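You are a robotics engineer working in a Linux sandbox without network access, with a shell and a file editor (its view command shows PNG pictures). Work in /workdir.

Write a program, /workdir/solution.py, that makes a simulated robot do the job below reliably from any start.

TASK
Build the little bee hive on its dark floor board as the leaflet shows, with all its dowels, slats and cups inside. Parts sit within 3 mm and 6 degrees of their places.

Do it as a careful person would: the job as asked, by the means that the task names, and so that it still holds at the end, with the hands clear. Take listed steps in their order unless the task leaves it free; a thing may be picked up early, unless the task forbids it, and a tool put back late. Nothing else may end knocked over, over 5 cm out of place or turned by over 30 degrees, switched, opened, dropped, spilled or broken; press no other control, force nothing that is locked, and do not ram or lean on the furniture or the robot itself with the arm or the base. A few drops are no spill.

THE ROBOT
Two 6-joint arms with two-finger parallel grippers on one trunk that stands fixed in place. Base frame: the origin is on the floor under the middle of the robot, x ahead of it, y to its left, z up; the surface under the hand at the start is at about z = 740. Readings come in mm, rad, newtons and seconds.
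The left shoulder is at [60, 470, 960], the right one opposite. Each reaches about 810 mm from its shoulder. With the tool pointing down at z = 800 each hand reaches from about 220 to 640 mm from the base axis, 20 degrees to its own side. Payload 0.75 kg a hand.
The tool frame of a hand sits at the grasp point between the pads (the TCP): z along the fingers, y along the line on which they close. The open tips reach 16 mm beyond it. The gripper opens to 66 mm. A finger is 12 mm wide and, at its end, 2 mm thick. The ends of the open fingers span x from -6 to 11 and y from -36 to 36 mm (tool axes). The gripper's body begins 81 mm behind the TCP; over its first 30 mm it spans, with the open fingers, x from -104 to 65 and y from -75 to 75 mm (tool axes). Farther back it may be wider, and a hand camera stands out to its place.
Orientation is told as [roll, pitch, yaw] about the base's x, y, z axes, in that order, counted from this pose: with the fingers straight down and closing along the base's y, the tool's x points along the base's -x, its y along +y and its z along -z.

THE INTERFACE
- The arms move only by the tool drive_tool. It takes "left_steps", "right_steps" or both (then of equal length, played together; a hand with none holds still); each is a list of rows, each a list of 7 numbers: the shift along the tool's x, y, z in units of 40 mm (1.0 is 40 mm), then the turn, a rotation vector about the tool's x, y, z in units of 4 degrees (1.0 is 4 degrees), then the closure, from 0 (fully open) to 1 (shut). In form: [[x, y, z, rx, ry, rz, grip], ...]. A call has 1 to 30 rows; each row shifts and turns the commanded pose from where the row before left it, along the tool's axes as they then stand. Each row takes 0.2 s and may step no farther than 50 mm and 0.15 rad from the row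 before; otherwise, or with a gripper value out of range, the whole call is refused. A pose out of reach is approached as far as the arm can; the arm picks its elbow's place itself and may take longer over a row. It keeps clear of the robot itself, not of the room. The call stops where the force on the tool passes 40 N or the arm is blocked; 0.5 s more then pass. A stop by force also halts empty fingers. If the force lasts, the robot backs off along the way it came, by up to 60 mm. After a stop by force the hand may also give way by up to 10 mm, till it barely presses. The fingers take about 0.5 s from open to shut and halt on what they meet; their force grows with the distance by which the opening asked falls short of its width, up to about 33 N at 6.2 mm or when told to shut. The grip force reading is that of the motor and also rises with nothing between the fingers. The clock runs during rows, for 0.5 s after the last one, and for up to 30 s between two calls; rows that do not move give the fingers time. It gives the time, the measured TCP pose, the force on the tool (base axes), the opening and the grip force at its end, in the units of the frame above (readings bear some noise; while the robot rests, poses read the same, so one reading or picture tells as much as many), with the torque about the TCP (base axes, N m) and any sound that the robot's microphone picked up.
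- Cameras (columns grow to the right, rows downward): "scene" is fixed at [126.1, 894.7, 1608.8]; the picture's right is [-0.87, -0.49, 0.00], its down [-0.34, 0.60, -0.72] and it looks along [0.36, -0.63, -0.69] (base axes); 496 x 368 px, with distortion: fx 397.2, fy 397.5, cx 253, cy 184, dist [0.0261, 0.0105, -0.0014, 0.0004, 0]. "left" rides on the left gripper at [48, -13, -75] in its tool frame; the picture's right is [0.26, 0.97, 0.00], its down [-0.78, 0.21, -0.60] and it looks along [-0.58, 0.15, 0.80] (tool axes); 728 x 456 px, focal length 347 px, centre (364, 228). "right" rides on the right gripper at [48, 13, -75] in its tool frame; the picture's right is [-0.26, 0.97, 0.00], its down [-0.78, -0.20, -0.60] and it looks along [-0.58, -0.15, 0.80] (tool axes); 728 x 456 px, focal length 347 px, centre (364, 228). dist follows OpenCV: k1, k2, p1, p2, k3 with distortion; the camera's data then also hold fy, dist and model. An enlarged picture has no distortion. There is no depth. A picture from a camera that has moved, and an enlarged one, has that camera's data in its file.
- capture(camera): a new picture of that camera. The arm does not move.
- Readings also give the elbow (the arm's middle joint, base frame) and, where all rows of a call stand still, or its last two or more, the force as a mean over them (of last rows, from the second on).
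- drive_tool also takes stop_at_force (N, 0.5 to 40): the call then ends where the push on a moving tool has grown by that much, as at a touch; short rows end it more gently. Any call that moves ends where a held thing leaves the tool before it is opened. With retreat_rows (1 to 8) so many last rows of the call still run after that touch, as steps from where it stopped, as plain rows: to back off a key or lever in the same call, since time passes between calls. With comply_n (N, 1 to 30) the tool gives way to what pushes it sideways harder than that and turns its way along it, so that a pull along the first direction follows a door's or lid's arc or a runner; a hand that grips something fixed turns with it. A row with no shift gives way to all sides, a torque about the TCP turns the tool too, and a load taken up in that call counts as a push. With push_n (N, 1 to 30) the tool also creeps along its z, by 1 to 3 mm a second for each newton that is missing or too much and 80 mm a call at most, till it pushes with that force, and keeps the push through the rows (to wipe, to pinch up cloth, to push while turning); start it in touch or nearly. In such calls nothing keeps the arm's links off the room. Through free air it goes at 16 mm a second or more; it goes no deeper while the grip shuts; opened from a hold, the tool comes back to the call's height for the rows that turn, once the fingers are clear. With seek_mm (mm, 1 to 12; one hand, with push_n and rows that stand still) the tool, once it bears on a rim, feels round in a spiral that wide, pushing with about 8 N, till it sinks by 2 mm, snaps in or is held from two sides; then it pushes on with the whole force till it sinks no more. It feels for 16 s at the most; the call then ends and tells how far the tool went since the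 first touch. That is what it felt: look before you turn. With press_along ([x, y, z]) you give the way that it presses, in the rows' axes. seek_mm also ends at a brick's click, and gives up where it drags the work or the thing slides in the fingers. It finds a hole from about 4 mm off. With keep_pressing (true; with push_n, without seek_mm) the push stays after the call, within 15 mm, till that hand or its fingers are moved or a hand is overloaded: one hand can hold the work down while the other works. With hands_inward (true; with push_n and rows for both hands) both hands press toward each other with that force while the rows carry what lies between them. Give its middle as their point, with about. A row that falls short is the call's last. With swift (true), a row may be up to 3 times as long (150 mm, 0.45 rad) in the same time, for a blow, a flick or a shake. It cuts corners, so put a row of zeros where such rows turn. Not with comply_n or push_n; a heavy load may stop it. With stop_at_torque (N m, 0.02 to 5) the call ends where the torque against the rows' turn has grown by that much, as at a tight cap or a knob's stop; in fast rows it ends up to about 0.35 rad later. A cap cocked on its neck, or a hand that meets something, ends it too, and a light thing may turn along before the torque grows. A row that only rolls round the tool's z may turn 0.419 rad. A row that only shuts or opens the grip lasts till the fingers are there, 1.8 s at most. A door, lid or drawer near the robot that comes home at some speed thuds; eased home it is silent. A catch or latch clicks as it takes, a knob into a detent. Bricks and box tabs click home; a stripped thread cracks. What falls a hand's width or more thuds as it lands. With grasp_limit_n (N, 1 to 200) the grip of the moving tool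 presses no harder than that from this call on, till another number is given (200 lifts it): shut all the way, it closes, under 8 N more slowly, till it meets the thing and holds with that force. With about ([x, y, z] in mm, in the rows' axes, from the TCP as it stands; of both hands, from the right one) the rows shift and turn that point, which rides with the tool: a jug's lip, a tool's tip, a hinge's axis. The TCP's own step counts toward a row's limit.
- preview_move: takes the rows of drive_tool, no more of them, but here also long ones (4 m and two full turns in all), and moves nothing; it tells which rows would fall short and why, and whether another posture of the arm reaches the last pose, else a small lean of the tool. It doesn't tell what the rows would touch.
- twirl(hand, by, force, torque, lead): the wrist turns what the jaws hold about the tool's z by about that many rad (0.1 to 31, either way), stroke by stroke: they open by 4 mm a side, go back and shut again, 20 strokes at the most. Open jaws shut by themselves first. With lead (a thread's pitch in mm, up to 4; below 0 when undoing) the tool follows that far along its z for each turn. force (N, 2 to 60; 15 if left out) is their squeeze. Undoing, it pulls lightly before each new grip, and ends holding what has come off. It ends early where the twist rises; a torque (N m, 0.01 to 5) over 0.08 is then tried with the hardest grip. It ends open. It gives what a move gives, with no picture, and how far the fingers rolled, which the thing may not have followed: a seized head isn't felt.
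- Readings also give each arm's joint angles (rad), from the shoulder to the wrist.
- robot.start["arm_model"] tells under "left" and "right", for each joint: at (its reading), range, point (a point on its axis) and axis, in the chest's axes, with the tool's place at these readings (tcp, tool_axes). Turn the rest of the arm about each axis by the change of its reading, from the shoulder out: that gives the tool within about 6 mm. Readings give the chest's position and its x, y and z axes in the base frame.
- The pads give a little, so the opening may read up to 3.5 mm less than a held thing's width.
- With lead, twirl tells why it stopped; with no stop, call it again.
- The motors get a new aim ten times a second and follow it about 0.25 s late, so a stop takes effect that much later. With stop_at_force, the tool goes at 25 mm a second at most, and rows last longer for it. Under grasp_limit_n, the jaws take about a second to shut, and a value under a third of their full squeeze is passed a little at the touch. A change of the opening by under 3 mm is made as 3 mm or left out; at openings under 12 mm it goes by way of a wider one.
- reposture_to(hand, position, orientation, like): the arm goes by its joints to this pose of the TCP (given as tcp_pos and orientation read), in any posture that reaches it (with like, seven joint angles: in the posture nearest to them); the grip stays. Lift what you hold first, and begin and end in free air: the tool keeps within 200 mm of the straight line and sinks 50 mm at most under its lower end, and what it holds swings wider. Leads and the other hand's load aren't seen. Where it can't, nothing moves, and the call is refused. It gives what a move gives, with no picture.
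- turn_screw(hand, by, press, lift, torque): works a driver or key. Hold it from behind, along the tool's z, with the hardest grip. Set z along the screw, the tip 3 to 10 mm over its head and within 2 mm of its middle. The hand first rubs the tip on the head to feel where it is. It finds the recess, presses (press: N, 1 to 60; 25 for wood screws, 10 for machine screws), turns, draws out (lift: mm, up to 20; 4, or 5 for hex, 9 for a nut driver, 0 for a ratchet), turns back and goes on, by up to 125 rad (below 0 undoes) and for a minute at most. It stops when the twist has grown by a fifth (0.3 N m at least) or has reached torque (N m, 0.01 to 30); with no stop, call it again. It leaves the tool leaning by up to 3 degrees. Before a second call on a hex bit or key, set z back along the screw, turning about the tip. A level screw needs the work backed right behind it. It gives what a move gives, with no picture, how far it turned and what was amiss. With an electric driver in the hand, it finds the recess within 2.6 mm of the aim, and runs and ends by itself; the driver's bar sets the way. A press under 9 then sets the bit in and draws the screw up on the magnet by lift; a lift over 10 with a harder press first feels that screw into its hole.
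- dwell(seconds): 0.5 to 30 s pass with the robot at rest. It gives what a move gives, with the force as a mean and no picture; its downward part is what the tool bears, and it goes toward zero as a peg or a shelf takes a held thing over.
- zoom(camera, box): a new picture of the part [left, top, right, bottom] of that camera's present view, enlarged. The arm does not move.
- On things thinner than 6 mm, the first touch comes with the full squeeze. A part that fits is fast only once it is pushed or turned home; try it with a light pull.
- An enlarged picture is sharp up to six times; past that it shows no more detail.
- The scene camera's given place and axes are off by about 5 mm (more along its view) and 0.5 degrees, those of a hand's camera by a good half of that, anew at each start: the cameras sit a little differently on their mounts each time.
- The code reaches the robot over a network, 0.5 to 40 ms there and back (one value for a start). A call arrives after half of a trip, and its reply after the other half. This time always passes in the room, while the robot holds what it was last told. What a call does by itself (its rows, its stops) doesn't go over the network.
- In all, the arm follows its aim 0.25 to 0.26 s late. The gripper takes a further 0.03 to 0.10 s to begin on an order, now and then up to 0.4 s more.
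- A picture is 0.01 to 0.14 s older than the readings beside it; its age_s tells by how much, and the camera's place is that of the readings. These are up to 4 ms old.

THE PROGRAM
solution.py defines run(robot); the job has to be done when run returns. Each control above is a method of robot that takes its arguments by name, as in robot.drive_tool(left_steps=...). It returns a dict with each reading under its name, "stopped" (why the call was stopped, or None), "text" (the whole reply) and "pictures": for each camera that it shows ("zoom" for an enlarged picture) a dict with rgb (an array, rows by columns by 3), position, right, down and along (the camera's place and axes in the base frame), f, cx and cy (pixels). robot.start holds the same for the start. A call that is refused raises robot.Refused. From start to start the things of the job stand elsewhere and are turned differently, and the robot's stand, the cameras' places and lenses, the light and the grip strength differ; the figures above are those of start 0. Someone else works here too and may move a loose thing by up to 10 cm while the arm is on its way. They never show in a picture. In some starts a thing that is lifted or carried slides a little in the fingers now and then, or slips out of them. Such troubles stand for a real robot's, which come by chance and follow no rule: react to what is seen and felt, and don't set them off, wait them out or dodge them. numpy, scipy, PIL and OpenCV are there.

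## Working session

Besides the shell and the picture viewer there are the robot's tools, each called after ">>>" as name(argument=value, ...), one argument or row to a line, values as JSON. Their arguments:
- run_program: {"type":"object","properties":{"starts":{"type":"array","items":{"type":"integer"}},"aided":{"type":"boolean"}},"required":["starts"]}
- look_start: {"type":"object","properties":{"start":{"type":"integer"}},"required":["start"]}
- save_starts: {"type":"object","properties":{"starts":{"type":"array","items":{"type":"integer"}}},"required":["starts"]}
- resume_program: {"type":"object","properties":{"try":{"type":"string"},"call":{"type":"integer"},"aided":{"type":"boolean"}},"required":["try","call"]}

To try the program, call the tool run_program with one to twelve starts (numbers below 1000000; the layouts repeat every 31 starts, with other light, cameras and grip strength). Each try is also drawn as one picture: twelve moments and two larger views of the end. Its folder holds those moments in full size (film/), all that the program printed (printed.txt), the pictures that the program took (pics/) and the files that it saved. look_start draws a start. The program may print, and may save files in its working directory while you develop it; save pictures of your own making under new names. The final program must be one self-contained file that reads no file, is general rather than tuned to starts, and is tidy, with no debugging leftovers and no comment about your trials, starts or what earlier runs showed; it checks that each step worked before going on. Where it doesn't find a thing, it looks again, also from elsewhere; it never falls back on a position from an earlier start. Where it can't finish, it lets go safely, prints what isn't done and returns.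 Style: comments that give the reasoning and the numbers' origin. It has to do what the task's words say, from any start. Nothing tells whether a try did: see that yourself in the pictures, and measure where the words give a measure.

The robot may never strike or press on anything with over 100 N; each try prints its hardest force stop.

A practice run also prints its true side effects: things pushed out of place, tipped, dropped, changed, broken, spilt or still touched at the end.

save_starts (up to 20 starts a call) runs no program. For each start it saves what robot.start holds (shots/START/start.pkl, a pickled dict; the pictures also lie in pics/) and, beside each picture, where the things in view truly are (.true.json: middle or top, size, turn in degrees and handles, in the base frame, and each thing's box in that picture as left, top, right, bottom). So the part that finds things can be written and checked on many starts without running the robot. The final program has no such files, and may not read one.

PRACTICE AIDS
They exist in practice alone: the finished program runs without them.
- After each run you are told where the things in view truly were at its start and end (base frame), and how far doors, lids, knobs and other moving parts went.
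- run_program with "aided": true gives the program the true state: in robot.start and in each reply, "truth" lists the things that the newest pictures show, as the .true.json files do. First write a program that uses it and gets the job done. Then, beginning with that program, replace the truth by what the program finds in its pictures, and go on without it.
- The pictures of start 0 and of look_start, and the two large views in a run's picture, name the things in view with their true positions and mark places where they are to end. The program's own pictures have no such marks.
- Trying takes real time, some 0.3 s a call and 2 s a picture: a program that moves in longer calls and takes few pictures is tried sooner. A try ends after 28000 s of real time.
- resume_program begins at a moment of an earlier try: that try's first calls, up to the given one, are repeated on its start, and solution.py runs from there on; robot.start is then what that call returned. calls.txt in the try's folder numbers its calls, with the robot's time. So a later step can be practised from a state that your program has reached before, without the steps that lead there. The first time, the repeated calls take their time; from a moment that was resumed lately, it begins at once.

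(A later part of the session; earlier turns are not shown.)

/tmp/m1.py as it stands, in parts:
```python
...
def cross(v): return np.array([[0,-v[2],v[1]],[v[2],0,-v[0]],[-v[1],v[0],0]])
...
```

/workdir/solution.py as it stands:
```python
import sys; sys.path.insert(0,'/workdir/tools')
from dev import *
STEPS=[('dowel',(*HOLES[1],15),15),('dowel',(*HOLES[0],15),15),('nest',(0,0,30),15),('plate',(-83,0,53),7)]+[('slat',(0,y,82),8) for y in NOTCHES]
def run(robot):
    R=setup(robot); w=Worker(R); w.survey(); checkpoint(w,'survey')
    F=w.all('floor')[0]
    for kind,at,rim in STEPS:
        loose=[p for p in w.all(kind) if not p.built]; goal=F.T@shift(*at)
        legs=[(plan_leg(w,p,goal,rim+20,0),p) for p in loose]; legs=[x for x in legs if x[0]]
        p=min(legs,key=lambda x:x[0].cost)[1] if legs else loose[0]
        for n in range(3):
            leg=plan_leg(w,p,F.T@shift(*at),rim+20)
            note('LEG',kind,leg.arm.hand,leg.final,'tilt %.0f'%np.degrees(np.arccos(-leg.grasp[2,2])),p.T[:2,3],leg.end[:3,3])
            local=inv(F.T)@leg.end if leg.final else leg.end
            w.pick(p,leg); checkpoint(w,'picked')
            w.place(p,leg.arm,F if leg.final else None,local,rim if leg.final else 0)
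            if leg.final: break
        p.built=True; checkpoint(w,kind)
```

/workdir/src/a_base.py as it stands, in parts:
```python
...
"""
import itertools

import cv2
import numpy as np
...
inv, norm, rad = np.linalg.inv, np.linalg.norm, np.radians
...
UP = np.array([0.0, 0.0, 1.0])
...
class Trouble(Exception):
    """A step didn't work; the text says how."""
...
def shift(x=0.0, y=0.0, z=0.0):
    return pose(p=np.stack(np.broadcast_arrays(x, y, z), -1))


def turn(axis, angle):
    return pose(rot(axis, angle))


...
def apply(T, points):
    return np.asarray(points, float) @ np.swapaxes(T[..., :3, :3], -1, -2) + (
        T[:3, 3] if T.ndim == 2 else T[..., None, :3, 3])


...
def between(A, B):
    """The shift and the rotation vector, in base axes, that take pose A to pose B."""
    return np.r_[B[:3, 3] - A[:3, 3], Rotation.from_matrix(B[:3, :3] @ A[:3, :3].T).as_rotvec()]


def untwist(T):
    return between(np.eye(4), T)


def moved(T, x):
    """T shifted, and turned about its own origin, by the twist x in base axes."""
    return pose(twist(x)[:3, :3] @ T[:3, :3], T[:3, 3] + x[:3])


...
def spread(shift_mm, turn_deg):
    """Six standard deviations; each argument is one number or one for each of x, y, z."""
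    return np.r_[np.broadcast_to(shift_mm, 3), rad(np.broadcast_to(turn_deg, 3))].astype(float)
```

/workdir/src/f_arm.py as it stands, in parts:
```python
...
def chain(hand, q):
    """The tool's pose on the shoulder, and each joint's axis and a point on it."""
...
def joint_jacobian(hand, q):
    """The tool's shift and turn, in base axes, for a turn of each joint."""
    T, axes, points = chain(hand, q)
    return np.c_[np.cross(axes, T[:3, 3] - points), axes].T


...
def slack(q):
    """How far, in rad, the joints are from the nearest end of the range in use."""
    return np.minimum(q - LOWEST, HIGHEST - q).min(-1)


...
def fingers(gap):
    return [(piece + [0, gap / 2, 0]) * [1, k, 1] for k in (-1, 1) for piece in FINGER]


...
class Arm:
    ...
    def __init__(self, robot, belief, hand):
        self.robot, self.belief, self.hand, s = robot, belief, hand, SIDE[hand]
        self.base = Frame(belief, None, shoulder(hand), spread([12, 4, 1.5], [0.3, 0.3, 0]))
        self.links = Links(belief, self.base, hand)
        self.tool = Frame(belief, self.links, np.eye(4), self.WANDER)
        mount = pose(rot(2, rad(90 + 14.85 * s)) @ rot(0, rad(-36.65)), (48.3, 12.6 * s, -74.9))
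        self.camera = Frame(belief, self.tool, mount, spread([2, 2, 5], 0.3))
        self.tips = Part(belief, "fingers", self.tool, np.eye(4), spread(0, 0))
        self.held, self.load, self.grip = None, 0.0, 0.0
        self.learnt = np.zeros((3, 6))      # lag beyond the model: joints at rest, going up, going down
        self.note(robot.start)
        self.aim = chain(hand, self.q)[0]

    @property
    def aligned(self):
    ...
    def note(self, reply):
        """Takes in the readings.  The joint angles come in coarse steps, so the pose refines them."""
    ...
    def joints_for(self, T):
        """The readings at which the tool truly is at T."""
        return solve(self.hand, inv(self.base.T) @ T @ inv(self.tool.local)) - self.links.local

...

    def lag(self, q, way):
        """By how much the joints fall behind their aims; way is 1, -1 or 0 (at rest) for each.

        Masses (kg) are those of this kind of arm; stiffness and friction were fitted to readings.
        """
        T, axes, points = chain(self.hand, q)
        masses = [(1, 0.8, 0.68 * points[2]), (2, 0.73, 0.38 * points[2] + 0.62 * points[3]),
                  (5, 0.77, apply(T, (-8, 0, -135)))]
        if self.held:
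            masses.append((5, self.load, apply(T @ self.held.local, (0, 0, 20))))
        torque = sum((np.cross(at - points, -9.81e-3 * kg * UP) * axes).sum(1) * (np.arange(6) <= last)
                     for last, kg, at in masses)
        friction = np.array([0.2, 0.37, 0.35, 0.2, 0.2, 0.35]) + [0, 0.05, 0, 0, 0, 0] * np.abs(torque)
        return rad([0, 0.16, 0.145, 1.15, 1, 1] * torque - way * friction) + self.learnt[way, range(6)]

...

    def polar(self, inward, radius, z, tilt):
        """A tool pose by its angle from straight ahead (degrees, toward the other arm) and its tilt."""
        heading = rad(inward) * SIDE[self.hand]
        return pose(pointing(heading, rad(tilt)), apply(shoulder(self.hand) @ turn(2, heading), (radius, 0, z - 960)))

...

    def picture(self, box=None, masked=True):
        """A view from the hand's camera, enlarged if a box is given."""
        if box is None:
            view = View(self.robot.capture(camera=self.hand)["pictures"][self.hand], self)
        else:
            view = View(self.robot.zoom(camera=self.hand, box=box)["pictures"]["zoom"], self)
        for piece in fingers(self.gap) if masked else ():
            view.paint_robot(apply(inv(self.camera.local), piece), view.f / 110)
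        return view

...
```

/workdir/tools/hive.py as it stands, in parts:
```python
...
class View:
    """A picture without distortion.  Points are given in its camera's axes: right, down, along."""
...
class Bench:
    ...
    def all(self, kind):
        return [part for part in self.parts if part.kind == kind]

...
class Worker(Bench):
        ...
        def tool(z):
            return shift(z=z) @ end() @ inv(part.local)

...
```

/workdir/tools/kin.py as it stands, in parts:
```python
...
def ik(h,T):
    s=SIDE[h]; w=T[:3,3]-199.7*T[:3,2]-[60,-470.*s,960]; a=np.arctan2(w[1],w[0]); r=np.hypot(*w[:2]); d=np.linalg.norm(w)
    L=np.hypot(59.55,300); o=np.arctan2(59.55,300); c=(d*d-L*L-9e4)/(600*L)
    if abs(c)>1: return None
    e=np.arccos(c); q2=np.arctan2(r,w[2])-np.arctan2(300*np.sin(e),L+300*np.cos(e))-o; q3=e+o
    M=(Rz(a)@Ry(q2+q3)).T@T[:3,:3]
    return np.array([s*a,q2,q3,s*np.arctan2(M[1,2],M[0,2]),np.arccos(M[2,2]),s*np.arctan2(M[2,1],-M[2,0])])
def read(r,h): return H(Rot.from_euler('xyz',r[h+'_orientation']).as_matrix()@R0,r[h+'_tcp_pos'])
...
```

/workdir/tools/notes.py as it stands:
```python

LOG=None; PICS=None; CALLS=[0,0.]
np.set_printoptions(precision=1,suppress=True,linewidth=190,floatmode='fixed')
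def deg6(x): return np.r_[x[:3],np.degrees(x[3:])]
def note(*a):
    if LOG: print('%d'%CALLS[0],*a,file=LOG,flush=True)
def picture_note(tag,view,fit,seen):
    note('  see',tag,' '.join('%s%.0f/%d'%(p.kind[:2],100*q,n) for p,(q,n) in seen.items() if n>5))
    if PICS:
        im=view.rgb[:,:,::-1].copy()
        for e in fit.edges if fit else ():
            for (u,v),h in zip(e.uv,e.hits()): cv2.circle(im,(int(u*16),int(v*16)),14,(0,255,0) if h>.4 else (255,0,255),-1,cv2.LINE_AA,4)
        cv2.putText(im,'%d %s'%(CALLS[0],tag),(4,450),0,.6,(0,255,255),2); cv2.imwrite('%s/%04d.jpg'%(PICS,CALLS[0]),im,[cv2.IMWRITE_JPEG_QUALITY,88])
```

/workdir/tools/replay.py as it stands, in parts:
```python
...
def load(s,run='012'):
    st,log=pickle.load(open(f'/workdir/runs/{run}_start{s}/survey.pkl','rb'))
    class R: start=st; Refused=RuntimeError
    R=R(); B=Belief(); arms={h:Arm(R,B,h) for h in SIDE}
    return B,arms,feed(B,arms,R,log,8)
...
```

View /workdir/runs/014_start1/film.png

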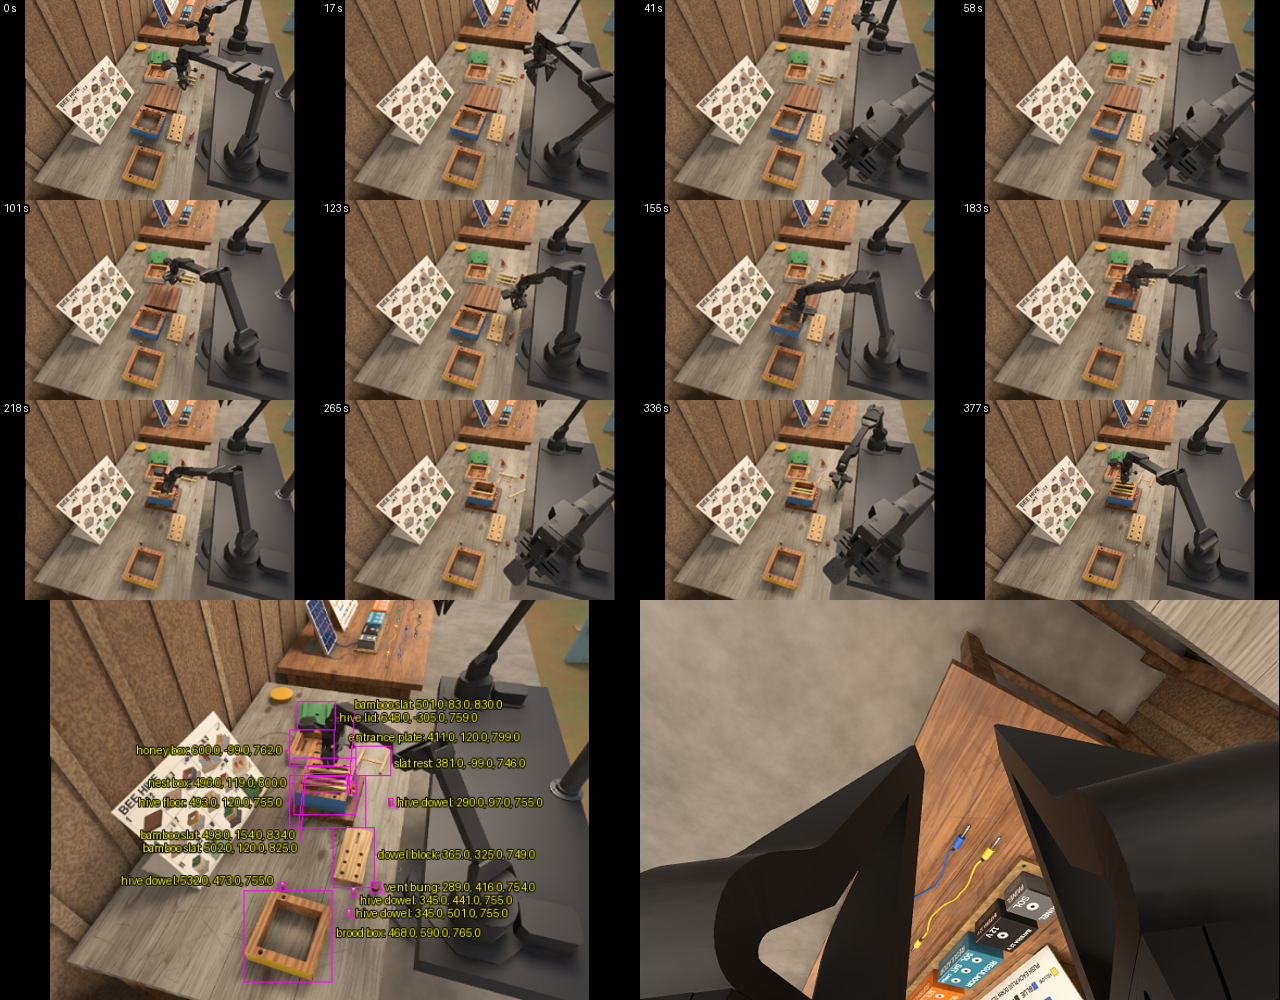

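```bash
cd /workdir && cat tools/mont.py; python3 - <<'E'
import cv2,numpy as np
def M(ns,out,cols=2):
    ims=[cv2.imread('runs/014_start1/see/%04d.jpg'%n) for n in ns]
    while len(ims)%cols: ims.append(0*ims[0])
    cv2.imwrite(out,np.vstack([np.hstack(ims[i:i+cols]) for i in range(0,len(ims),cols)]))
M([162,175,182,185,227,234],'view/a.png')
E
```

```text
import sys, cv2, numpy as np
def mont(files, out, cols=2, scale=1.0, label=True):
    ims=[]
    for f in files:
        im=cv2.imread(f) if isinstance(f,str) else f
        if scale!=1: im=cv2.resize(im,None,fx=scale,fy=scale,interpolation=cv2.INTER_AREA if scale<1 else cv2.INTER_CUBIC)
        im=im.copy()
        if label and isinstance(f,str): cv2.putText(im,'/'.join(f.split('/')[-3::2])[-30:],(3,12),0,0.4,(0,255,255),1)
        ims.append(im)
    h=max(i.shape[0] for i in ims); w=max(i.shape[1] for i in ims)
    rows=(len(ims)+cols-1)//cols
    M=np.zeros((rows*h,cols*w,3),np.uint8)
    for k,i in enumerate(ims):
        r,c=divmod(k,cols); M[r*h:r*h+i.shape[0],c*w:c*w+i.shape[1]]=i
    cv2.imwrite(out,M)
if __name__=='__main__':
    mont(sys.argv[4:],sys.argv[1],int(sys.argv[2]),float(sys.argv[3]))
```

View /workdir/view/a.png

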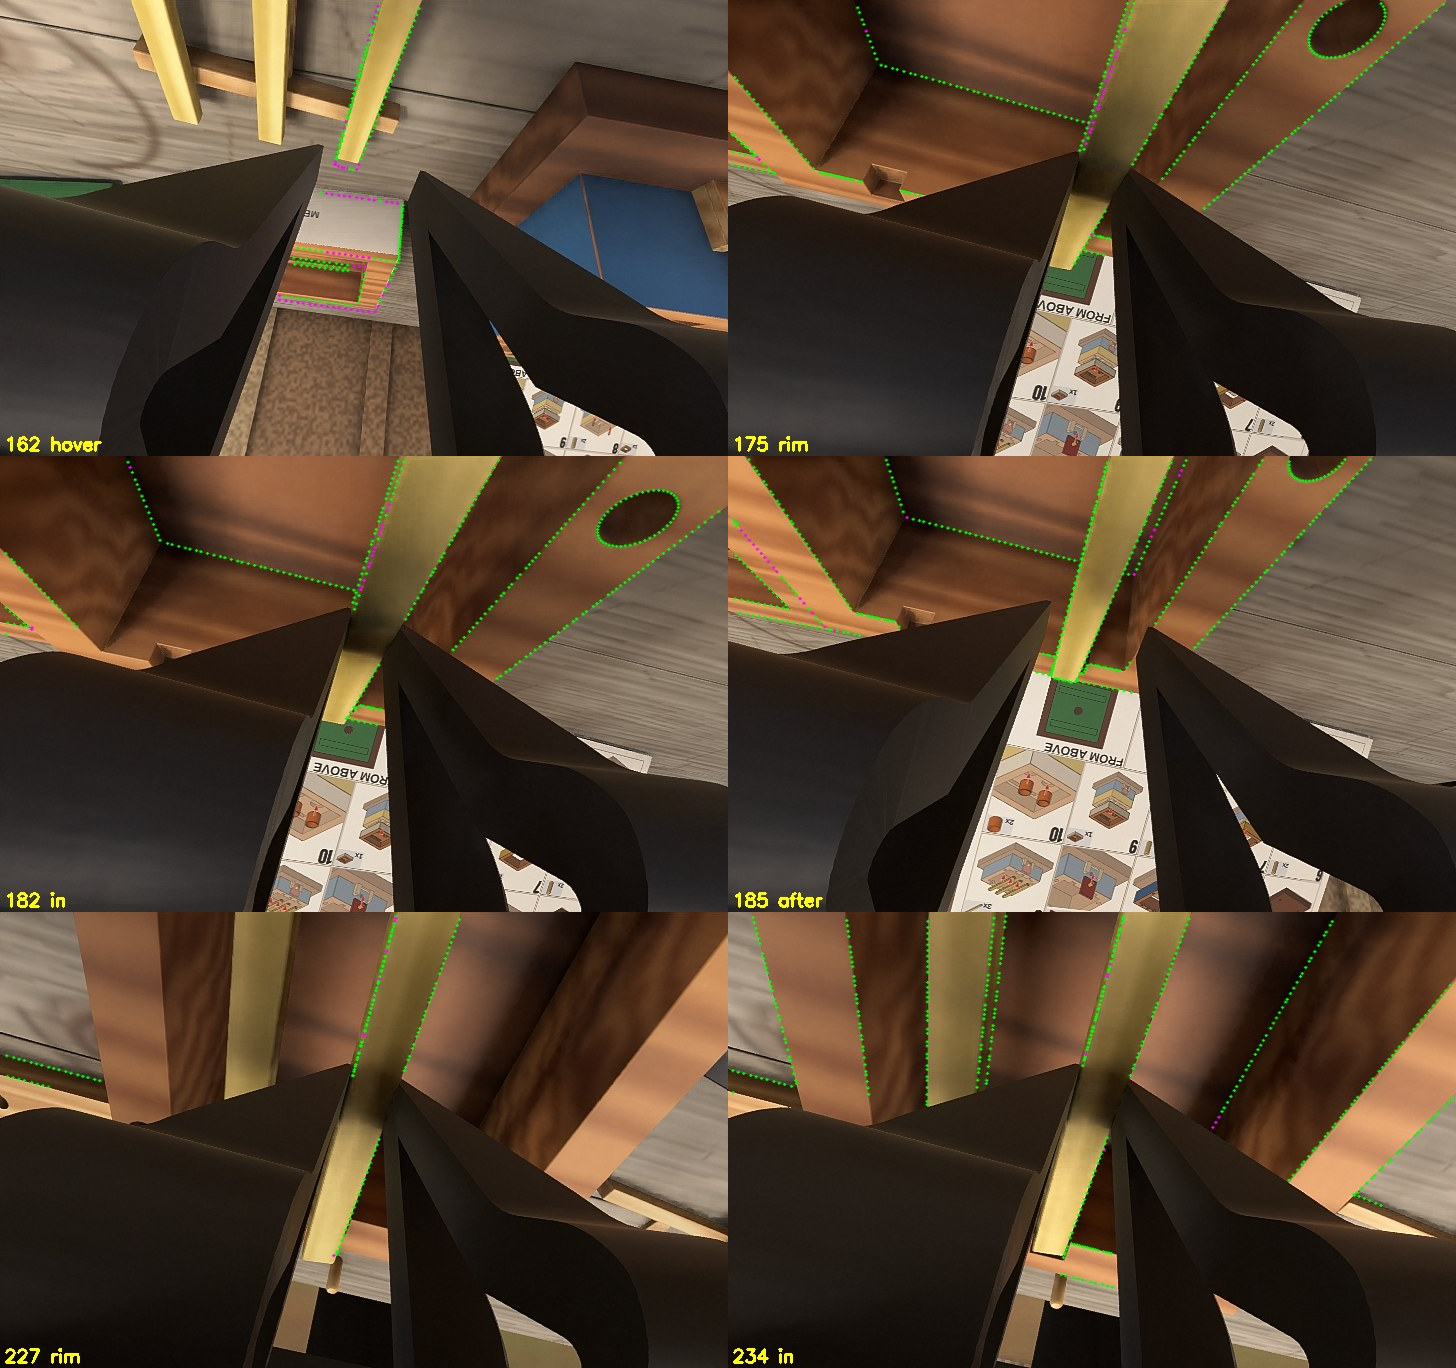

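```bash
cd /workdir && df -h . /tmp | head; du -sh runs/014_start1/*; sed -n 222,232p runs/014_start1/calls.txt | cut -c1-400; ls runs/014_start1/pics | sed -n '150,160p'; cat runs/014_start1/pics/$(ls runs/014_start1/pics | grep json | sed -n 80p); ls runs/014_start1/ck; nproc; free -m
```

```text
Filesystem      Size  Used Avail Use% Mounted on
/dev/vda        252G  3.3G   78G   5% /
/dev/vda        252G  3.3G   78G   5% /
8.0K	runs/014_start1/calls.txt
25M	runs/014_start1/ck
3.4M	runs/014_start1/film
1.6M	runs/014_start1/film.png
20K	runs/014_start1/log.txt
45M	runs/014_start1/pics
0	runs/014_start1/printed.txt
3.7M	runs/014_start1/see
4.0K	runs/014_start1/solution.py
222 277.6 s capture
223 284.3 s drive_tool
224 288.6 s drive_tool
225 288.6 s capture
226 290.0 s drive_tool
227 290.0 s capture
228 291.3 s drive_tool
229 292.5 s drive_tool
230 293.6 s drive_tool
231 296.8 s drive_tool
232 299.9 s drive_tool
211_left.png
216_right.json
216_right.png
218_right.json
218_right.png
220_right.json
220_right.png
225_right.json
225_right.png
228_right.json
228_right.png
{"position": [243.8, -20.6, 841.5], "right": [-0.5067, 0.8596, 0.0656], "down": [0.6359, 0.3213, 0.7018], "along": [0.5822, 0.3973, -0.7095], "f": 346.6, "cx": 364.0, "cy": 228.0, "age_s": 0.133}0068.pkl
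0080.pkl
0094.pkl
0105.pkl
0119.pkl
0128.pkl
0137.pkl
0148.pkl
0160.pkl
0171.pkl
0185.pkl
0198.pkl
0222.pkl
0237.pkl
0249.pkl
0273.pkl
0284.pkl
2
               total        used        free      shared  buff/cache   available
Mem:            3984         306        3726          13         150        3677
Swap:              0           0           0
```

```bash
cd /workdir && for r in 008_start0 009_start0 010_start0 011_start0; do echo "=== $r"; ls runs/$r; tail -n 32 runs/$r/solution.py | cut -c1-220; done
```

```text
=== 008_start0
calls.txt
film
film.png
log.pkl
pics
printed.txt
solution.py
import sys,os; sys.path.insert(0,'/workdir/tools')
from kin import *
def run(robot):
    s=int(os.getcwd().split('start')[-1]); rng=np.random.default_rng(s); log=[]
    poses={'left':[H(toolR(0,0),[330,470,960]),H(toolR(-30,10),[560,250,950]),H(toolR(-20,35),[640,200,990])],
           'right':[H(toolR(0,0),[380,-470,900]),H(toolR(10,10),[600,-400,900]),H(toolR(20,40),[720,-400,930])]}
    for k in range(3):
        aim={}; c={}; c0={}; dirs={}
        for h in SIDE:
            aim[h]=poses[h][k]; r=repost(robot,h,aim[h]); c[h]=ik(h,aim[h]); c0[h]=c[h].copy(); dirs[h]=np.ones(6)
        for n in range(70):
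            steps={}
            for h in SIDE:
                flip=rng.random(6)<.12; dirs[h][flip]*=-1
                far=np.abs(c[h]-c0[h])>np.radians(2.5); dirs[h][far]=-np.sign(c[h]-c0[h])[far]
                c[h]=c[h]+dirs[h]*np.radians(rng.choice([0,.03,.08,.2,.5,1.],6))*(n%10!=9)
                T=fk(h,c[h]); D=inv(aim[h])@T; aim[h]=T
                steps[h+'_steps']=[[*map(float,D[:3,3]/40),*map(float,Rot.from_matrix(D[:3,:3]).as_rotvec()/np.radians(4)),0]]
            r=robot.drive_tool(**steps)
            log.append((k,{h:c[h].copy() for h in SIDE},strip(r)))
    pickle.dump(log,open('log.pkl','wb'))
=== 009_start0
calls.txt
film
film.png
pics
printed.txt
solution.py
                D=inv(aim[h])@T; aim[h]=T
                rows.append([*map(float,D[:3,3]/40),*map(float,Rot.from_matrix(D[:3,:3]).as_rotvec()/np.radians(4)),0])
            steps[h+'_steps']=rows
        r=robot.drive_tool(**steps); log.append((tag,dict(aim),strip(r))); return r
    def off(h,d): return H(p=d)@home[h]
    def jo(h,d,o=(0,0,0)): return fk(h,ik(h,off(h,o))+np.radians(d))
    # same approach, with small changes of the end point
    for n in range(12):
        o=rng.normal(0,1,3)*(n>5)
        go('fastz',lambda h:[off(h,o+[0,0,z]) for z in (20,20,10,0)])
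    for n in range(12):
        o=rng.normal(0,1,3)*(n>5)
        go('slowj',lambda h:[jo(h,np.array([1.5,-2.5,-2,1.5,1.5,1.5])*a,o) for a in (1,1,.8,.6,.4,.2,.1,0)])
    for n in range(12):
        o=rng.normal(0,1,3)*(n>5)
        go('fastj',lambda h:[jo(h,np.array([1.5,-2.5,-2,1.5,1.5,1.5])*a,o) for a in (1,1,0)])
    band=np.array([.45,.9,.55,.45,.55,.6])
    for n in range(14):
        o=rng.normal(0,1.5,3)
        go('dither',lambda h:[jo(h,band*a*(-1)**k,o) for k,a in enumerate((3.5,3.2,2.9,2.6,2.3,2,1.8,1.6,1.4,1.2,1,0))])
    for n in range(14):
        o=rng.normal(0,1.5,3)
        go('dither2',lambda h:[jo(h,band*a*(-1)**k,o) for k,a in enumerate((2,1.8,1.6,1.4,1.2,1.1,1,.9,0)) for _ in range(2)])
    for n in range(14):
        o=rng.normal(0,1.5,3)
        go('dither3',lambda h:[jo(h,band*a*(-1)**k,o) for k,a in enumerate((2,2,2,2,1.7,1.7,1.5,1.5,1.3,1.3,0))])
    # shoulder alone, in small steps, then the waist alone
    go('pre',lambda h:[jo(h,np.array([-2,-3,0,0,0,0])),jo(h,np.zeros(6))])
    for n in range(16): go('sh',lambda h:[jo(h,np.array([0,.1*(n+1),0,0,0,0]))])
    for n in range(16): go('wa',lambda h:[jo(h,np.array([.05*(n+1),1.6,0,0,0,0]))])
    for n in range(16): go('wr',lambda h:[jo(h,np.array([.8,1.6,0,0,.08*(n+1),0]))])
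    pickle.dump(log,open('log.pkl','wb'))
=== 010_start0
calls.txt
film
film.png
pics
printed.txt
solution.py
                D=inv(aim[h])@T; aim[h]=T
                rows.append([*map(float,D[:3,3]/40),*map(float,Rot.from_matrix(D[:3,:3]).as_rotvec()/np.radians(4)),0])
            steps[h+'_steps']=rows
        r=robot.drive_tool(**steps); log.append((tag,dict(aim),strip(r))); return r
    def off(h,d): return H(p=d)@home[h]
    def jo(h,d,o=(0,0,0)): return fk(h,ik(h,off(h,o))+np.radians(d))
    # same approach, with small changes of the end point
    for n in range(12):
        o=rng.normal(0,1,3)*(n>5)
        go('fastz',lambda h:[off(h,o+[0,0,z]) for z in (20,20,10,0)])
    for n in range(12):
        o=rng.normal(0,1,3)*(n>5)
        go('slowj',lambda h:[jo(h,np.array([1.5,-2.5,-2,1.5,1.5,1.5])*a,o) for a in (1,1,.8,.6,.4,.2,.1,0)])
    for n in range(12):
        o=rng.normal(0,1,3)*(n>5)
        go('fastj',lambda h:[jo(h,np.array([1.5,-2.5,-2,1.5,1.5,1.5])*a,o) for a in (1,1,0)])
    band=np.array([.45,.8,-.55,.45,-.55,.6])
    for n in range(14):
        o=rng.normal(0,1.5,3)
        go('dither',lambda h:[jo(h,band*a*(-1)**k,o) for k,a in enumerate((3.2,3,2.8,2.6,2.3,2,1.8,1.6,1.4,1.2,1,0))])
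    for n in range(14):
        o=rng.normal(0,1.5,3)
        go('dither2',lambda h:[jo(h,band*a*(-1)**k,o) for k,a in enumerate((2,1.8,1.6,1.4,1.2,1.1,1,.9,0)) for _ in range(2)])
    for n in range(14):
        o=rng.normal(0,1.5,3)
        go('dither3',lambda h:[jo(h,band*a*(-1)**k,o) for k,a in enumerate((2,2,2,2,1.7,1.7,1.5,1.5,1.3,1.3,0))])
    # shoulder alone, in small steps, then the waist alone
    go('pre',lambda h:[jo(h,np.array([-2,-3,0,0,0,0])),jo(h,np.zeros(6))])
    for n in range(16): go('sh',lambda h:[jo(h,np.array([0,.1*(n+1),0,0,0,0]))])
    for n in range(16): go('wa',lambda h:[jo(h,np.array([.05*(n+1),1.6,0,0,0,0]))])
    for n in range(16): go('wr',lambda h:[jo(h,np.array([.8,1.6,0,0,.08*(n+1),0]))])
    pickle.dump(log,open('log.pkl','wb'))
=== 011_start0
calls.txt
film
film.png
log.pkl
pics
printed.txt
solution.py
                D=inv(aim[h])@T; aim[h]=T
                rows.append([*map(float,D[:3,3]/40),*map(float,Rot.from_matrix(D[:3,:3]).as_rotvec()/np.radians(4)),0])
            steps[h+'_steps']=rows
        r=robot.drive_tool(**steps,swift=tag=='dither'); log.append((tag,dict(aim),strip(r))); return r
    def off(h,d): return H(p=d)@home[h]
    def jo(h,d,o=(0,0,0)): return fk(h,ik(h,off(h,o))+np.radians(d))
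    # same approach, with small changes of the end point
    for n in range(12):
        o=rng.normal(0,1,3)*(n>5)
        go('fastz',lambda h:[off(h,o+[0,0,z]) for z in (20,20,10,0)])
    for n in range(12):
        o=rng.normal(0,1,3)*(n>5)
        go('slowj',lambda h:[jo(h,np.array([1.5,-2.5,-2,1.5,1.5,1.5])*a,o) for a in (1,1,.8,.6,.4,.2,.1,0)])
    for n in range(12):
        o=rng.normal(0,1,3)*(n>5)
        go('fastj',lambda h:[jo(h,np.array([1.5,-2.5,-2,1.5,1.5,1.5])*a,o) for a in (1,1,0)])
    band=np.array([.45,.8,-.55,.45,-.55,.6])
    for n in range(14):
        o=rng.normal(0,1.5,3)
        go('dither',lambda h:[jo(h,band*a*(-1)**k,o) for k,a in enumerate((3.2,3,2.8,2.6,2.3,2,1.8,1.6,1.4,1.2,1,0))])
    for n in range(14):
        o=rng.normal(0,1.5,3)
        go('dither2',lambda h:[jo(h,band*a*(-1)**k,o) for k,a in enumerate((2,1.8,1.6,1.4,1.2,1.1,1,.9,0)) for _ in range(2)])
    for n in range(14):
        o=rng.normal(0,1.5,3)
        go('dither3',lambda h:[jo(h,band*a*(-1)**k,o) for k,a in enumerate((2,2,2,2,1.7,1.7,1.5,1.5,1.3,1.3,0))])
    # shoulder alone, in small steps, then the waist alone
    go('pre',lambda h:[jo(h,np.array([-2,-3,0,0,0,0])),jo(h,np.zeros(6))])
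    for n in range(16): go('sh',lambda h:[jo(h,np.array([0,.1*(n+1),0,0,0,0]))])
    for n in range(16): go('wa',lambda h:[jo(h,np.array([.05*(n+1),1.6,0,0,0,0]))])
    for n in range(16): go('wr',lambda h:[jo(h,np.array([.8,1.6,0,0,.08*(n+1),0]))])
    pickle.dump(log,open('log.pkl','wb'))
```

```bash
cd /workdir && cat tools/kin.py | head -30; python3 - <<'E'
import sys; sys.path.insert(0,'tools')
from kin import *
np.set_printoptions(precision=2,suppress=True,linewidth=200)
log=pickle.load(open('runs/011_start0/log.pkl','rb'))
print(log[0][2].keys())
for tag in ('fastz','slowj','fastj','dither','dither2','dither3','sh','wa','wr'):
  for h in ('left','right'):
    E=[];Q=[]
    for t,aim,r in log:
        if t==tag:
            E.append(np.array(r[h+'_tcp_pos'])-aim[h][:3,3]); Q.append(np.degrees(np.delete(r[h+'_joint angles'],2)-ik(h,aim[h])))
    E=np.array(E);Q=np.array(Q)
    if tag in('sh','wa','wr'): print(tag,h,Q[:,{'sh':1,'wa':0,'wr':4}[tag]])
    else: print(tag,h,E[1:].mean(0),E[1:].std(0),'|',Q[1:].mean(0),Q[1:].std(0))
E
```

```text
import numpy as np, pickle
from scipy.spatial.transform import Rotation as Rot
R0=np.diag([-1.,1,-1]); SIDE={'left':-1,'right':1}
def Rz(a): c,s=np.cos(a),np.sin(a); return np.array([[c,-s,0],[s,c,0],[0,0,1.]])
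def Ry(a): c,s=np.cos(a),np.sin(a); return np.array([[c,0,s],[0,1,0],[-s,0,c]])
def Rx(a): c,s=np.cos(a),np.sin(a); return np.array([[1,0,0],[0,c,-s],[0,s,c]])
def H(R=np.eye(3),p=(0,0,0)):
    T=np.eye(4);T[:3,:3]=R;T[:3,3]=p;return T
inv=np.linalg.inv
def fk(h,q):
    s=SIDE[h]; R=Rz(s*q[0])@Ry(q[1]); p=np.array([60,-470.*s,960])+R@[59.55,0,300]
    R=R@Ry(q[2]); p=p+R@[0,0,300.]; R=R@Rz(s*q[3])@Ry(q[4])@Rz(s*q[5]); return H(R,p+R@[0,0,199.7])
def ik(h,T):
    s=SIDE[h]; w=T[:3,3]-199.7*T[:3,2]-[60,-470.*s,960]; a=np.arctan2(w[1],w[0]); r=np.hypot(*w[:2]); d=np.linalg.norm(w)
    L=np.hypot(59.55,300); o=np.arctan2(59.55,300); c=(d*d-L*L-9e4)/(600*L)
    if abs(c)>1: return None
    e=np.arccos(c); q2=np.arctan2(r,w[2])-np.arctan2(300*np.sin(e),L+300*np.cos(e))-o; q3=e+o
    M=(Rz(a)@Ry(q2+q3)).T@T[:3,:3]
    return np.array([s*a,q2,q3,s*np.arctan2(M[1,2],M[0,2]),np.arccos(M[2,2]),s*np.arctan2(M[2,1],-M[2,0])])
def read(r,h): return H(Rot.from_euler('xyz',r[h+'_orientation']).as_matrix()@R0,r[h+'_tcp_pos'])
def joints(r,h): return np.delete(r[h+'_joint angles'],2)
def toolR(az,tilt): return Rz(np.radians(az))@Ry(-np.radians(tilt))@R0
def repost(robot,h,T):
    q=ik(h,T)
    return robot.reposture_to(hand=h,position=list(map(float,T[:3,3])),orientation=list(map(float,Rot.from_matrix(T[:3,:3]@R0).as_euler('xyz'))),like=list(map(float,np.insert(q,2,0))))
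def strip(r): return {k:v for k,v in r.items() if k!='pictures'}
def lookat(h,X,az,tilt,dist,up=0.3):
    R=toolR(az,tilt); s=SIDE[h]
    al=np.array([-.58,-.15*s,.8]); dn=np.array([-.78,-.2*s,-.6]); v=al-up*dn; v/=np.linalg.norm(v)
    return H(R,np.array(X)-R@(np.array([48,13*s,-75])+dist*v))
dict_keys(['stopped', 'text', 'clock', 'left_tcp_pos', 'left_orientation', 'left_wrist_force', 'left_torque', 'left_finger_gap', 'left_finger_force', 'left_joint angles', 'left_elbow', 'right_tcp_pos', 'right_orientation', 'right_wrist_force', 'right_torque', 'right_finger_gap', 'right_finger_force', 'right_joint angles', 'right_elbow', "left joints allow a turn about the tool's z of", "right joints allow a turn about the tool's z of", 'chest position', 'chest axes'])
fastz left [-1.49  0.33 -7.23] [0.36 0.58 1.8 ] | [ 0.01  0.7  -0.01  0.11  0.38 -0.02] [0.06 0.13 0.11 0.05 0.07 0.09]
fastz right [-1.36 -1.83 -9.04] [0.58 0.74 2.46] | [-0.24  0.92 -0.34  0.22  0.61  0.04] [0.05 0.22 0.2  0.05 0.11 0.05]
slowj left [-3.11 -2.57 -6.16] [0.48 0.26 0.96] | [0.28 0.52 0.15 0.37 0.19 0.18] [0.08 0.11 0.13 0.14 0.15 0.15]
slowj right [-1.64  3.03 -8.92] [0.51 0.47 1.1 ] | [ 0.26  0.94 -0.33  0.08  0.54  0.23] [0.09 0.12 0.18 0.16 0.22 0.15]
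fastj left [-2.87 -1.76 -5.65] [0.65 0.7  0.39] | [0.22 0.41 0.24 0.23 0.13 0.29] [0.12 0.11 0.14 0.13 0.07 0.2 ]
fastj right [-1.12  1.63 -7.86] [0.49 0.56 0.44] | [ 0.15  0.93 -0.51  0.04  0.66  0.37] [0.05 0.17 0.29 0.14 0.22 0.1 ]
dither left [ -3.15   0.4  -16.39] [0.97 1.   0.7 ] | [ 0.1   1.32  0.54  0.07 -0.06  0.18] [0.06 0.13 0.26 0.13 0.14 0.11]
dither right [ -3.22   0.22 -19.13] [0.64 0.53 1.48] | [ 0.07  1.74 -0.08 -0.13  0.48  0.14] [0.04 0.12 0.22 0.14 0.19 0.12]
dither2 left [ -3.39   2.32 -18.38] [0.62 0.69 0.41] | [ 0.    1.59  0.35 -0.07  0.43 -0.14] [0.05 0.09 0.16 0.15 0.15 0.12]
dither2 right [ -4.03  -1.76 -19.32] [0.75 0.84 0.95] | [-0.04  1.79 -0.24 -0.32  0.99  0.07] [0.08 0.14 0.25 0.15 0.17 0.17]
dither3 left [ -3.23   2.33 -18.3 ] [0.55 0.66 0.78] | [-0.01  1.61  0.33 -0.08  0.44 -0.01] [0.06 0.08 0.15 0.12 0.18 0.13]
dither3 right [ -3.16  -1.16 -19.61] [0.68 0.52 1.54] | [ 0.02  2.03 -0.64 -0.46  1.11 -0.01] [0.05 0.17 0.22 0.12 0.22 0.1 ]
sh left [0.6  0.84 0.74 0.7  0.83 0.84 0.8  0.7  0.6  0.9  0.8  0.7  0.72 0.85 0.92 0.82]
sh right [1.08 1.1  1.17 1.19 1.09 1.21 1.17 1.19 1.09 1.1  1.   0.9  1.32 1.22 1.12 1.02]
wa left [-0.34 -0.39 -0.44 -0.31 -0.25 -0.3  -0.23 -0.28 -0.33 -0.33 -0.26 -0.31 -0.25 -0.3  -0.23 -0.28]
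wa right [-0.03 -0.08 -0.13 -0.18 -0.23 -0.17 -0.16 -0.21 -0.15 -0.2  -0.25 -0.3  -0.35 -0.28 -0.33 -0.38]
wr left [ 0.38  0.3   0.22  0.14  0.06 -0.02 -0.1  -0.18 -0.26  0.29  0.21  0.13  0.05 -0.03 -0.34 -0.08]
wr right [0.63 0.83 0.75 0.67 0.59 0.51 0.66 0.58 0.5  0.54 0.46 0.55 0.47 0.39 0.31 0.74]
```

```bash
cd /workdir && git init -q 2>/dev/null; cat > .gitignore <<'E'
runs
shots
view
start0
pics
old
__pycache__
E
git add -A >/dev/null 2>&1; git -c user.name=me -c user.email=me@x commit -qm "state after run 014" ; python3 - <<'E'
import re
p='src/f_arm.py'; s=open(p).read()
a=s.index('    def lag(self, q, way):'); b=s.index('    def polar(')
new='''    def lag(self, q, way, push=0.0):
        """By how much the joints fall behind their aims while the held part presses down with push.

        way is 1, -1 or 0 (at rest) for each joint.  Masses (kg) are those of this kind of arm;
        stiffness (degrees for each N m) and friction (degrees) were fitted to its readings.
        """
        T, axes, points = chain(self.hand, q)
        masses = [(1, 0.8, 0.68 * points[2]), (2, 0.73, 0.38 * points[2] + 0.62 * points[3]),
                  (5, 0.77, apply(T, (-8, 0, -135)))]
        if self.held:
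            masses.append((5, self.load - push / 9.81, apply(T @ self.held.local, (0, 0, 20))))
        torque = sum((np.cross(at - points, -9.81e-3 * kg * UP) * axes).sum(1) * (np.arange(6) <= last)
                     for last, kg, at in masses)
        friction = np.array([0.2, 0.37, 0.35, 0.2, 0.2, 0.35]) + [0, 0.05, 0, 0, 0, 0] * np.abs(torque)
        return rad([0, 0.16, 0.145, 1.15, 1, 1] * torque - way * friction) + self.learnt[way, range(6)]

    def drive(self, aims, **options):
        """Sends the motors through these joint angles, one to a row (0.2 s)."""
        rows = []
        for q in aims:
            step = between(self.aim, chain(self.hand, q)[0])
            pieces = int(max(norm(step[:3]) / 48, norm(step[3:]) / 0.145)) + 1      # a row's limits
            for _ in range(pieces):
                before, self.aim = self.aim, moved(self.aim, step / pieces)
                rows.append([*map(float, untwist(inv(before) @ self.aim) / spread(40, 4)), self.grip])
        for k in range(0, len(rows), 30):
            reply = self.robot.drive_tool(**{self.hand + "_steps": rows[k:k + 30]}, **options)
            self.note(reply)
            if reply["stopped"]:
                self.aim = chain(self.hand, self.q - self.lag(self.q, np.zeros(6, int)))[0]
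                raise Trouble("the %s arm was stopped: %s" % (self.hand, reply["stopped"]))

    def follow(self, path, pushes=0.0, onward=False):
        """Moves through these readings, one to a row.  With onward it carries on from where the last
        move was to end, not from where it did, and so leaves joints alone that needn't turn."""
        last, aims = self.wanted if onward else self.q, []
        for q, push in zip(path, np.broadcast_to(pushes, len(path))):
            turning = np.abs(q - last) > rad(0.1)
            self.way = np.where(turning, np.sign(q - last), self.way).astype(int)
            last = np.where(turning, q, last)
            aims.append(q - self.lag(q, self.way, push))
        self.wanted = path[-1]
        self.drive(aims)
        move_note(self, path, aims, pushes, onward)

    def fly(self, path, gain=0.4):
        """Follows a path through free air, and learns from where it ends how the joints lag here."""
        turned = np.abs(path[-1] - [self.q, *path][-4:][0]) > rad(0.4)
        self.follow(path)
        self.learnt[self.way, range(6)] += gain * np.clip(self.q - path[-1], -0.01, 0.01) * turned
        self.learnt[0] = self.learnt[1:].mean(0)

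    def rows_between(self, a, b, pace):
        """Readings on a straight line from a to b, about pace mm of the hand's way apart, eased."""
        step = joint_jacobian(self.hand, (a + b) / 2) @ (b - a)
        count = int(max(norm(step[:3]), 300 * norm(step[3:]), 200 * np.abs(b - a).max()) / pace) + 1
        s = np.linspace(0, 1, count + 1 + (count > 2))[1:]
        return a + (0.5 * s + 0.25 - 0.25 * np.cos(np.pi * s))[:, None] * (b - a)

    def line(self, start, end, pace):
        """Readings that take the tool on a straight line between two poses, about pace mm apart."""
        step = between(start, end)
        count = int(max(norm(step[:3]), 150 * norm(step[3:])) / pace) + 1
        path = self.joints_for(np.array([moved(start, step * k / count) for k in range(1, count + 1)]))
        if slack(path).min() < -0.17 or np.abs(path[0] - self.q).max() > 1:
            raise Trouble("the %s arm can't reach there" % self.hand)
        return path

    def go(self, T, pace=15):
        self.fly(self.line(self.tool.T, T, pace))

    def approach(self, T):
        """Comes to T from a little above, to about half a mm once the lag is learnt.  Small steps
        stick, so every joint turns by a degree or more, the way it will turn on going farther down;
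        the others' ways are picked so that the hand comes in as steeply as it can."""
        q = self.joints_for(T)
        down = q - self.joints_for(shift(z=12) @ T)
        ways = np.array(list(itertools.product((-1, 1), repeat=6)))
        ways = ways[((ways * down > 0) | (np.abs(down) < rad(0.3))).all(1)]
        steps = ways * np.maximum(np.abs(down), rad([0.8, 0.8, 0.8, 1.3, 1.3, 1.3]))
        motion = steps @ joint_jacobian(self.hand, q)[:3].T
        step = steps[np.argmin(norm(motion[:, :2], axis=1) + 0.5 * motion[:, 2] - 0.3 * ways @ self.way)]
        self.fly(q - np.array([1, 1, 0.6, 0.25, 0])[:, None] * step, 0.7)

'''
s=s[:a]+new+s[b:]
s=s.replace('''        self.aim = chain(hand, self.q)[0]

''','''        self.aim, self.wanted, self.way = chain(hand, self.q)[0], self.q, np.zeros(6, int)

''')
a=s.index('    def picture(self'); b=s.index('        for piece in fingers(self.gap) if masked')
s=s[:a]+'''    def picture(self, masked=True):
        """A view from the hand's camera.  It is up to 0.14 s old, so the arm first comes to rest."""
        time.sleep(0.3)
        reply = self.robot.capture(camera=self.hand)
        self.note(reply)
        view = View(reply["pictures"][self.hand], self)
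'''+s[b:]
open(p,'w').write(s)
p='src/a_base.py'; s=open(p).read()
s=s.replace('import itertools\n','import itertools\nimport time\n'); open(p,'w').write(s)
E
cat tools/build.py; grep -n "ck/" tools/dev.py
```

```text
import glob,sys
src=''.join(open(f).read() for f in sorted(glob.glob('/workdir/src/[a-z]_*.py')))
open('/workdir/tools/hive.py','w').write(src+open('/workdir/tools/notes.py').read())
60:    R=w.robot; bind(w,None); pickle.dump((w,hv.CALLS),open('ck/%04d.pkl'%hv.CALLS[0],'wb')); bind(w,R); note('CHECKPOINT',tag,'t=%.0f'%hv.CALLS[1])bash: git: command not found
```

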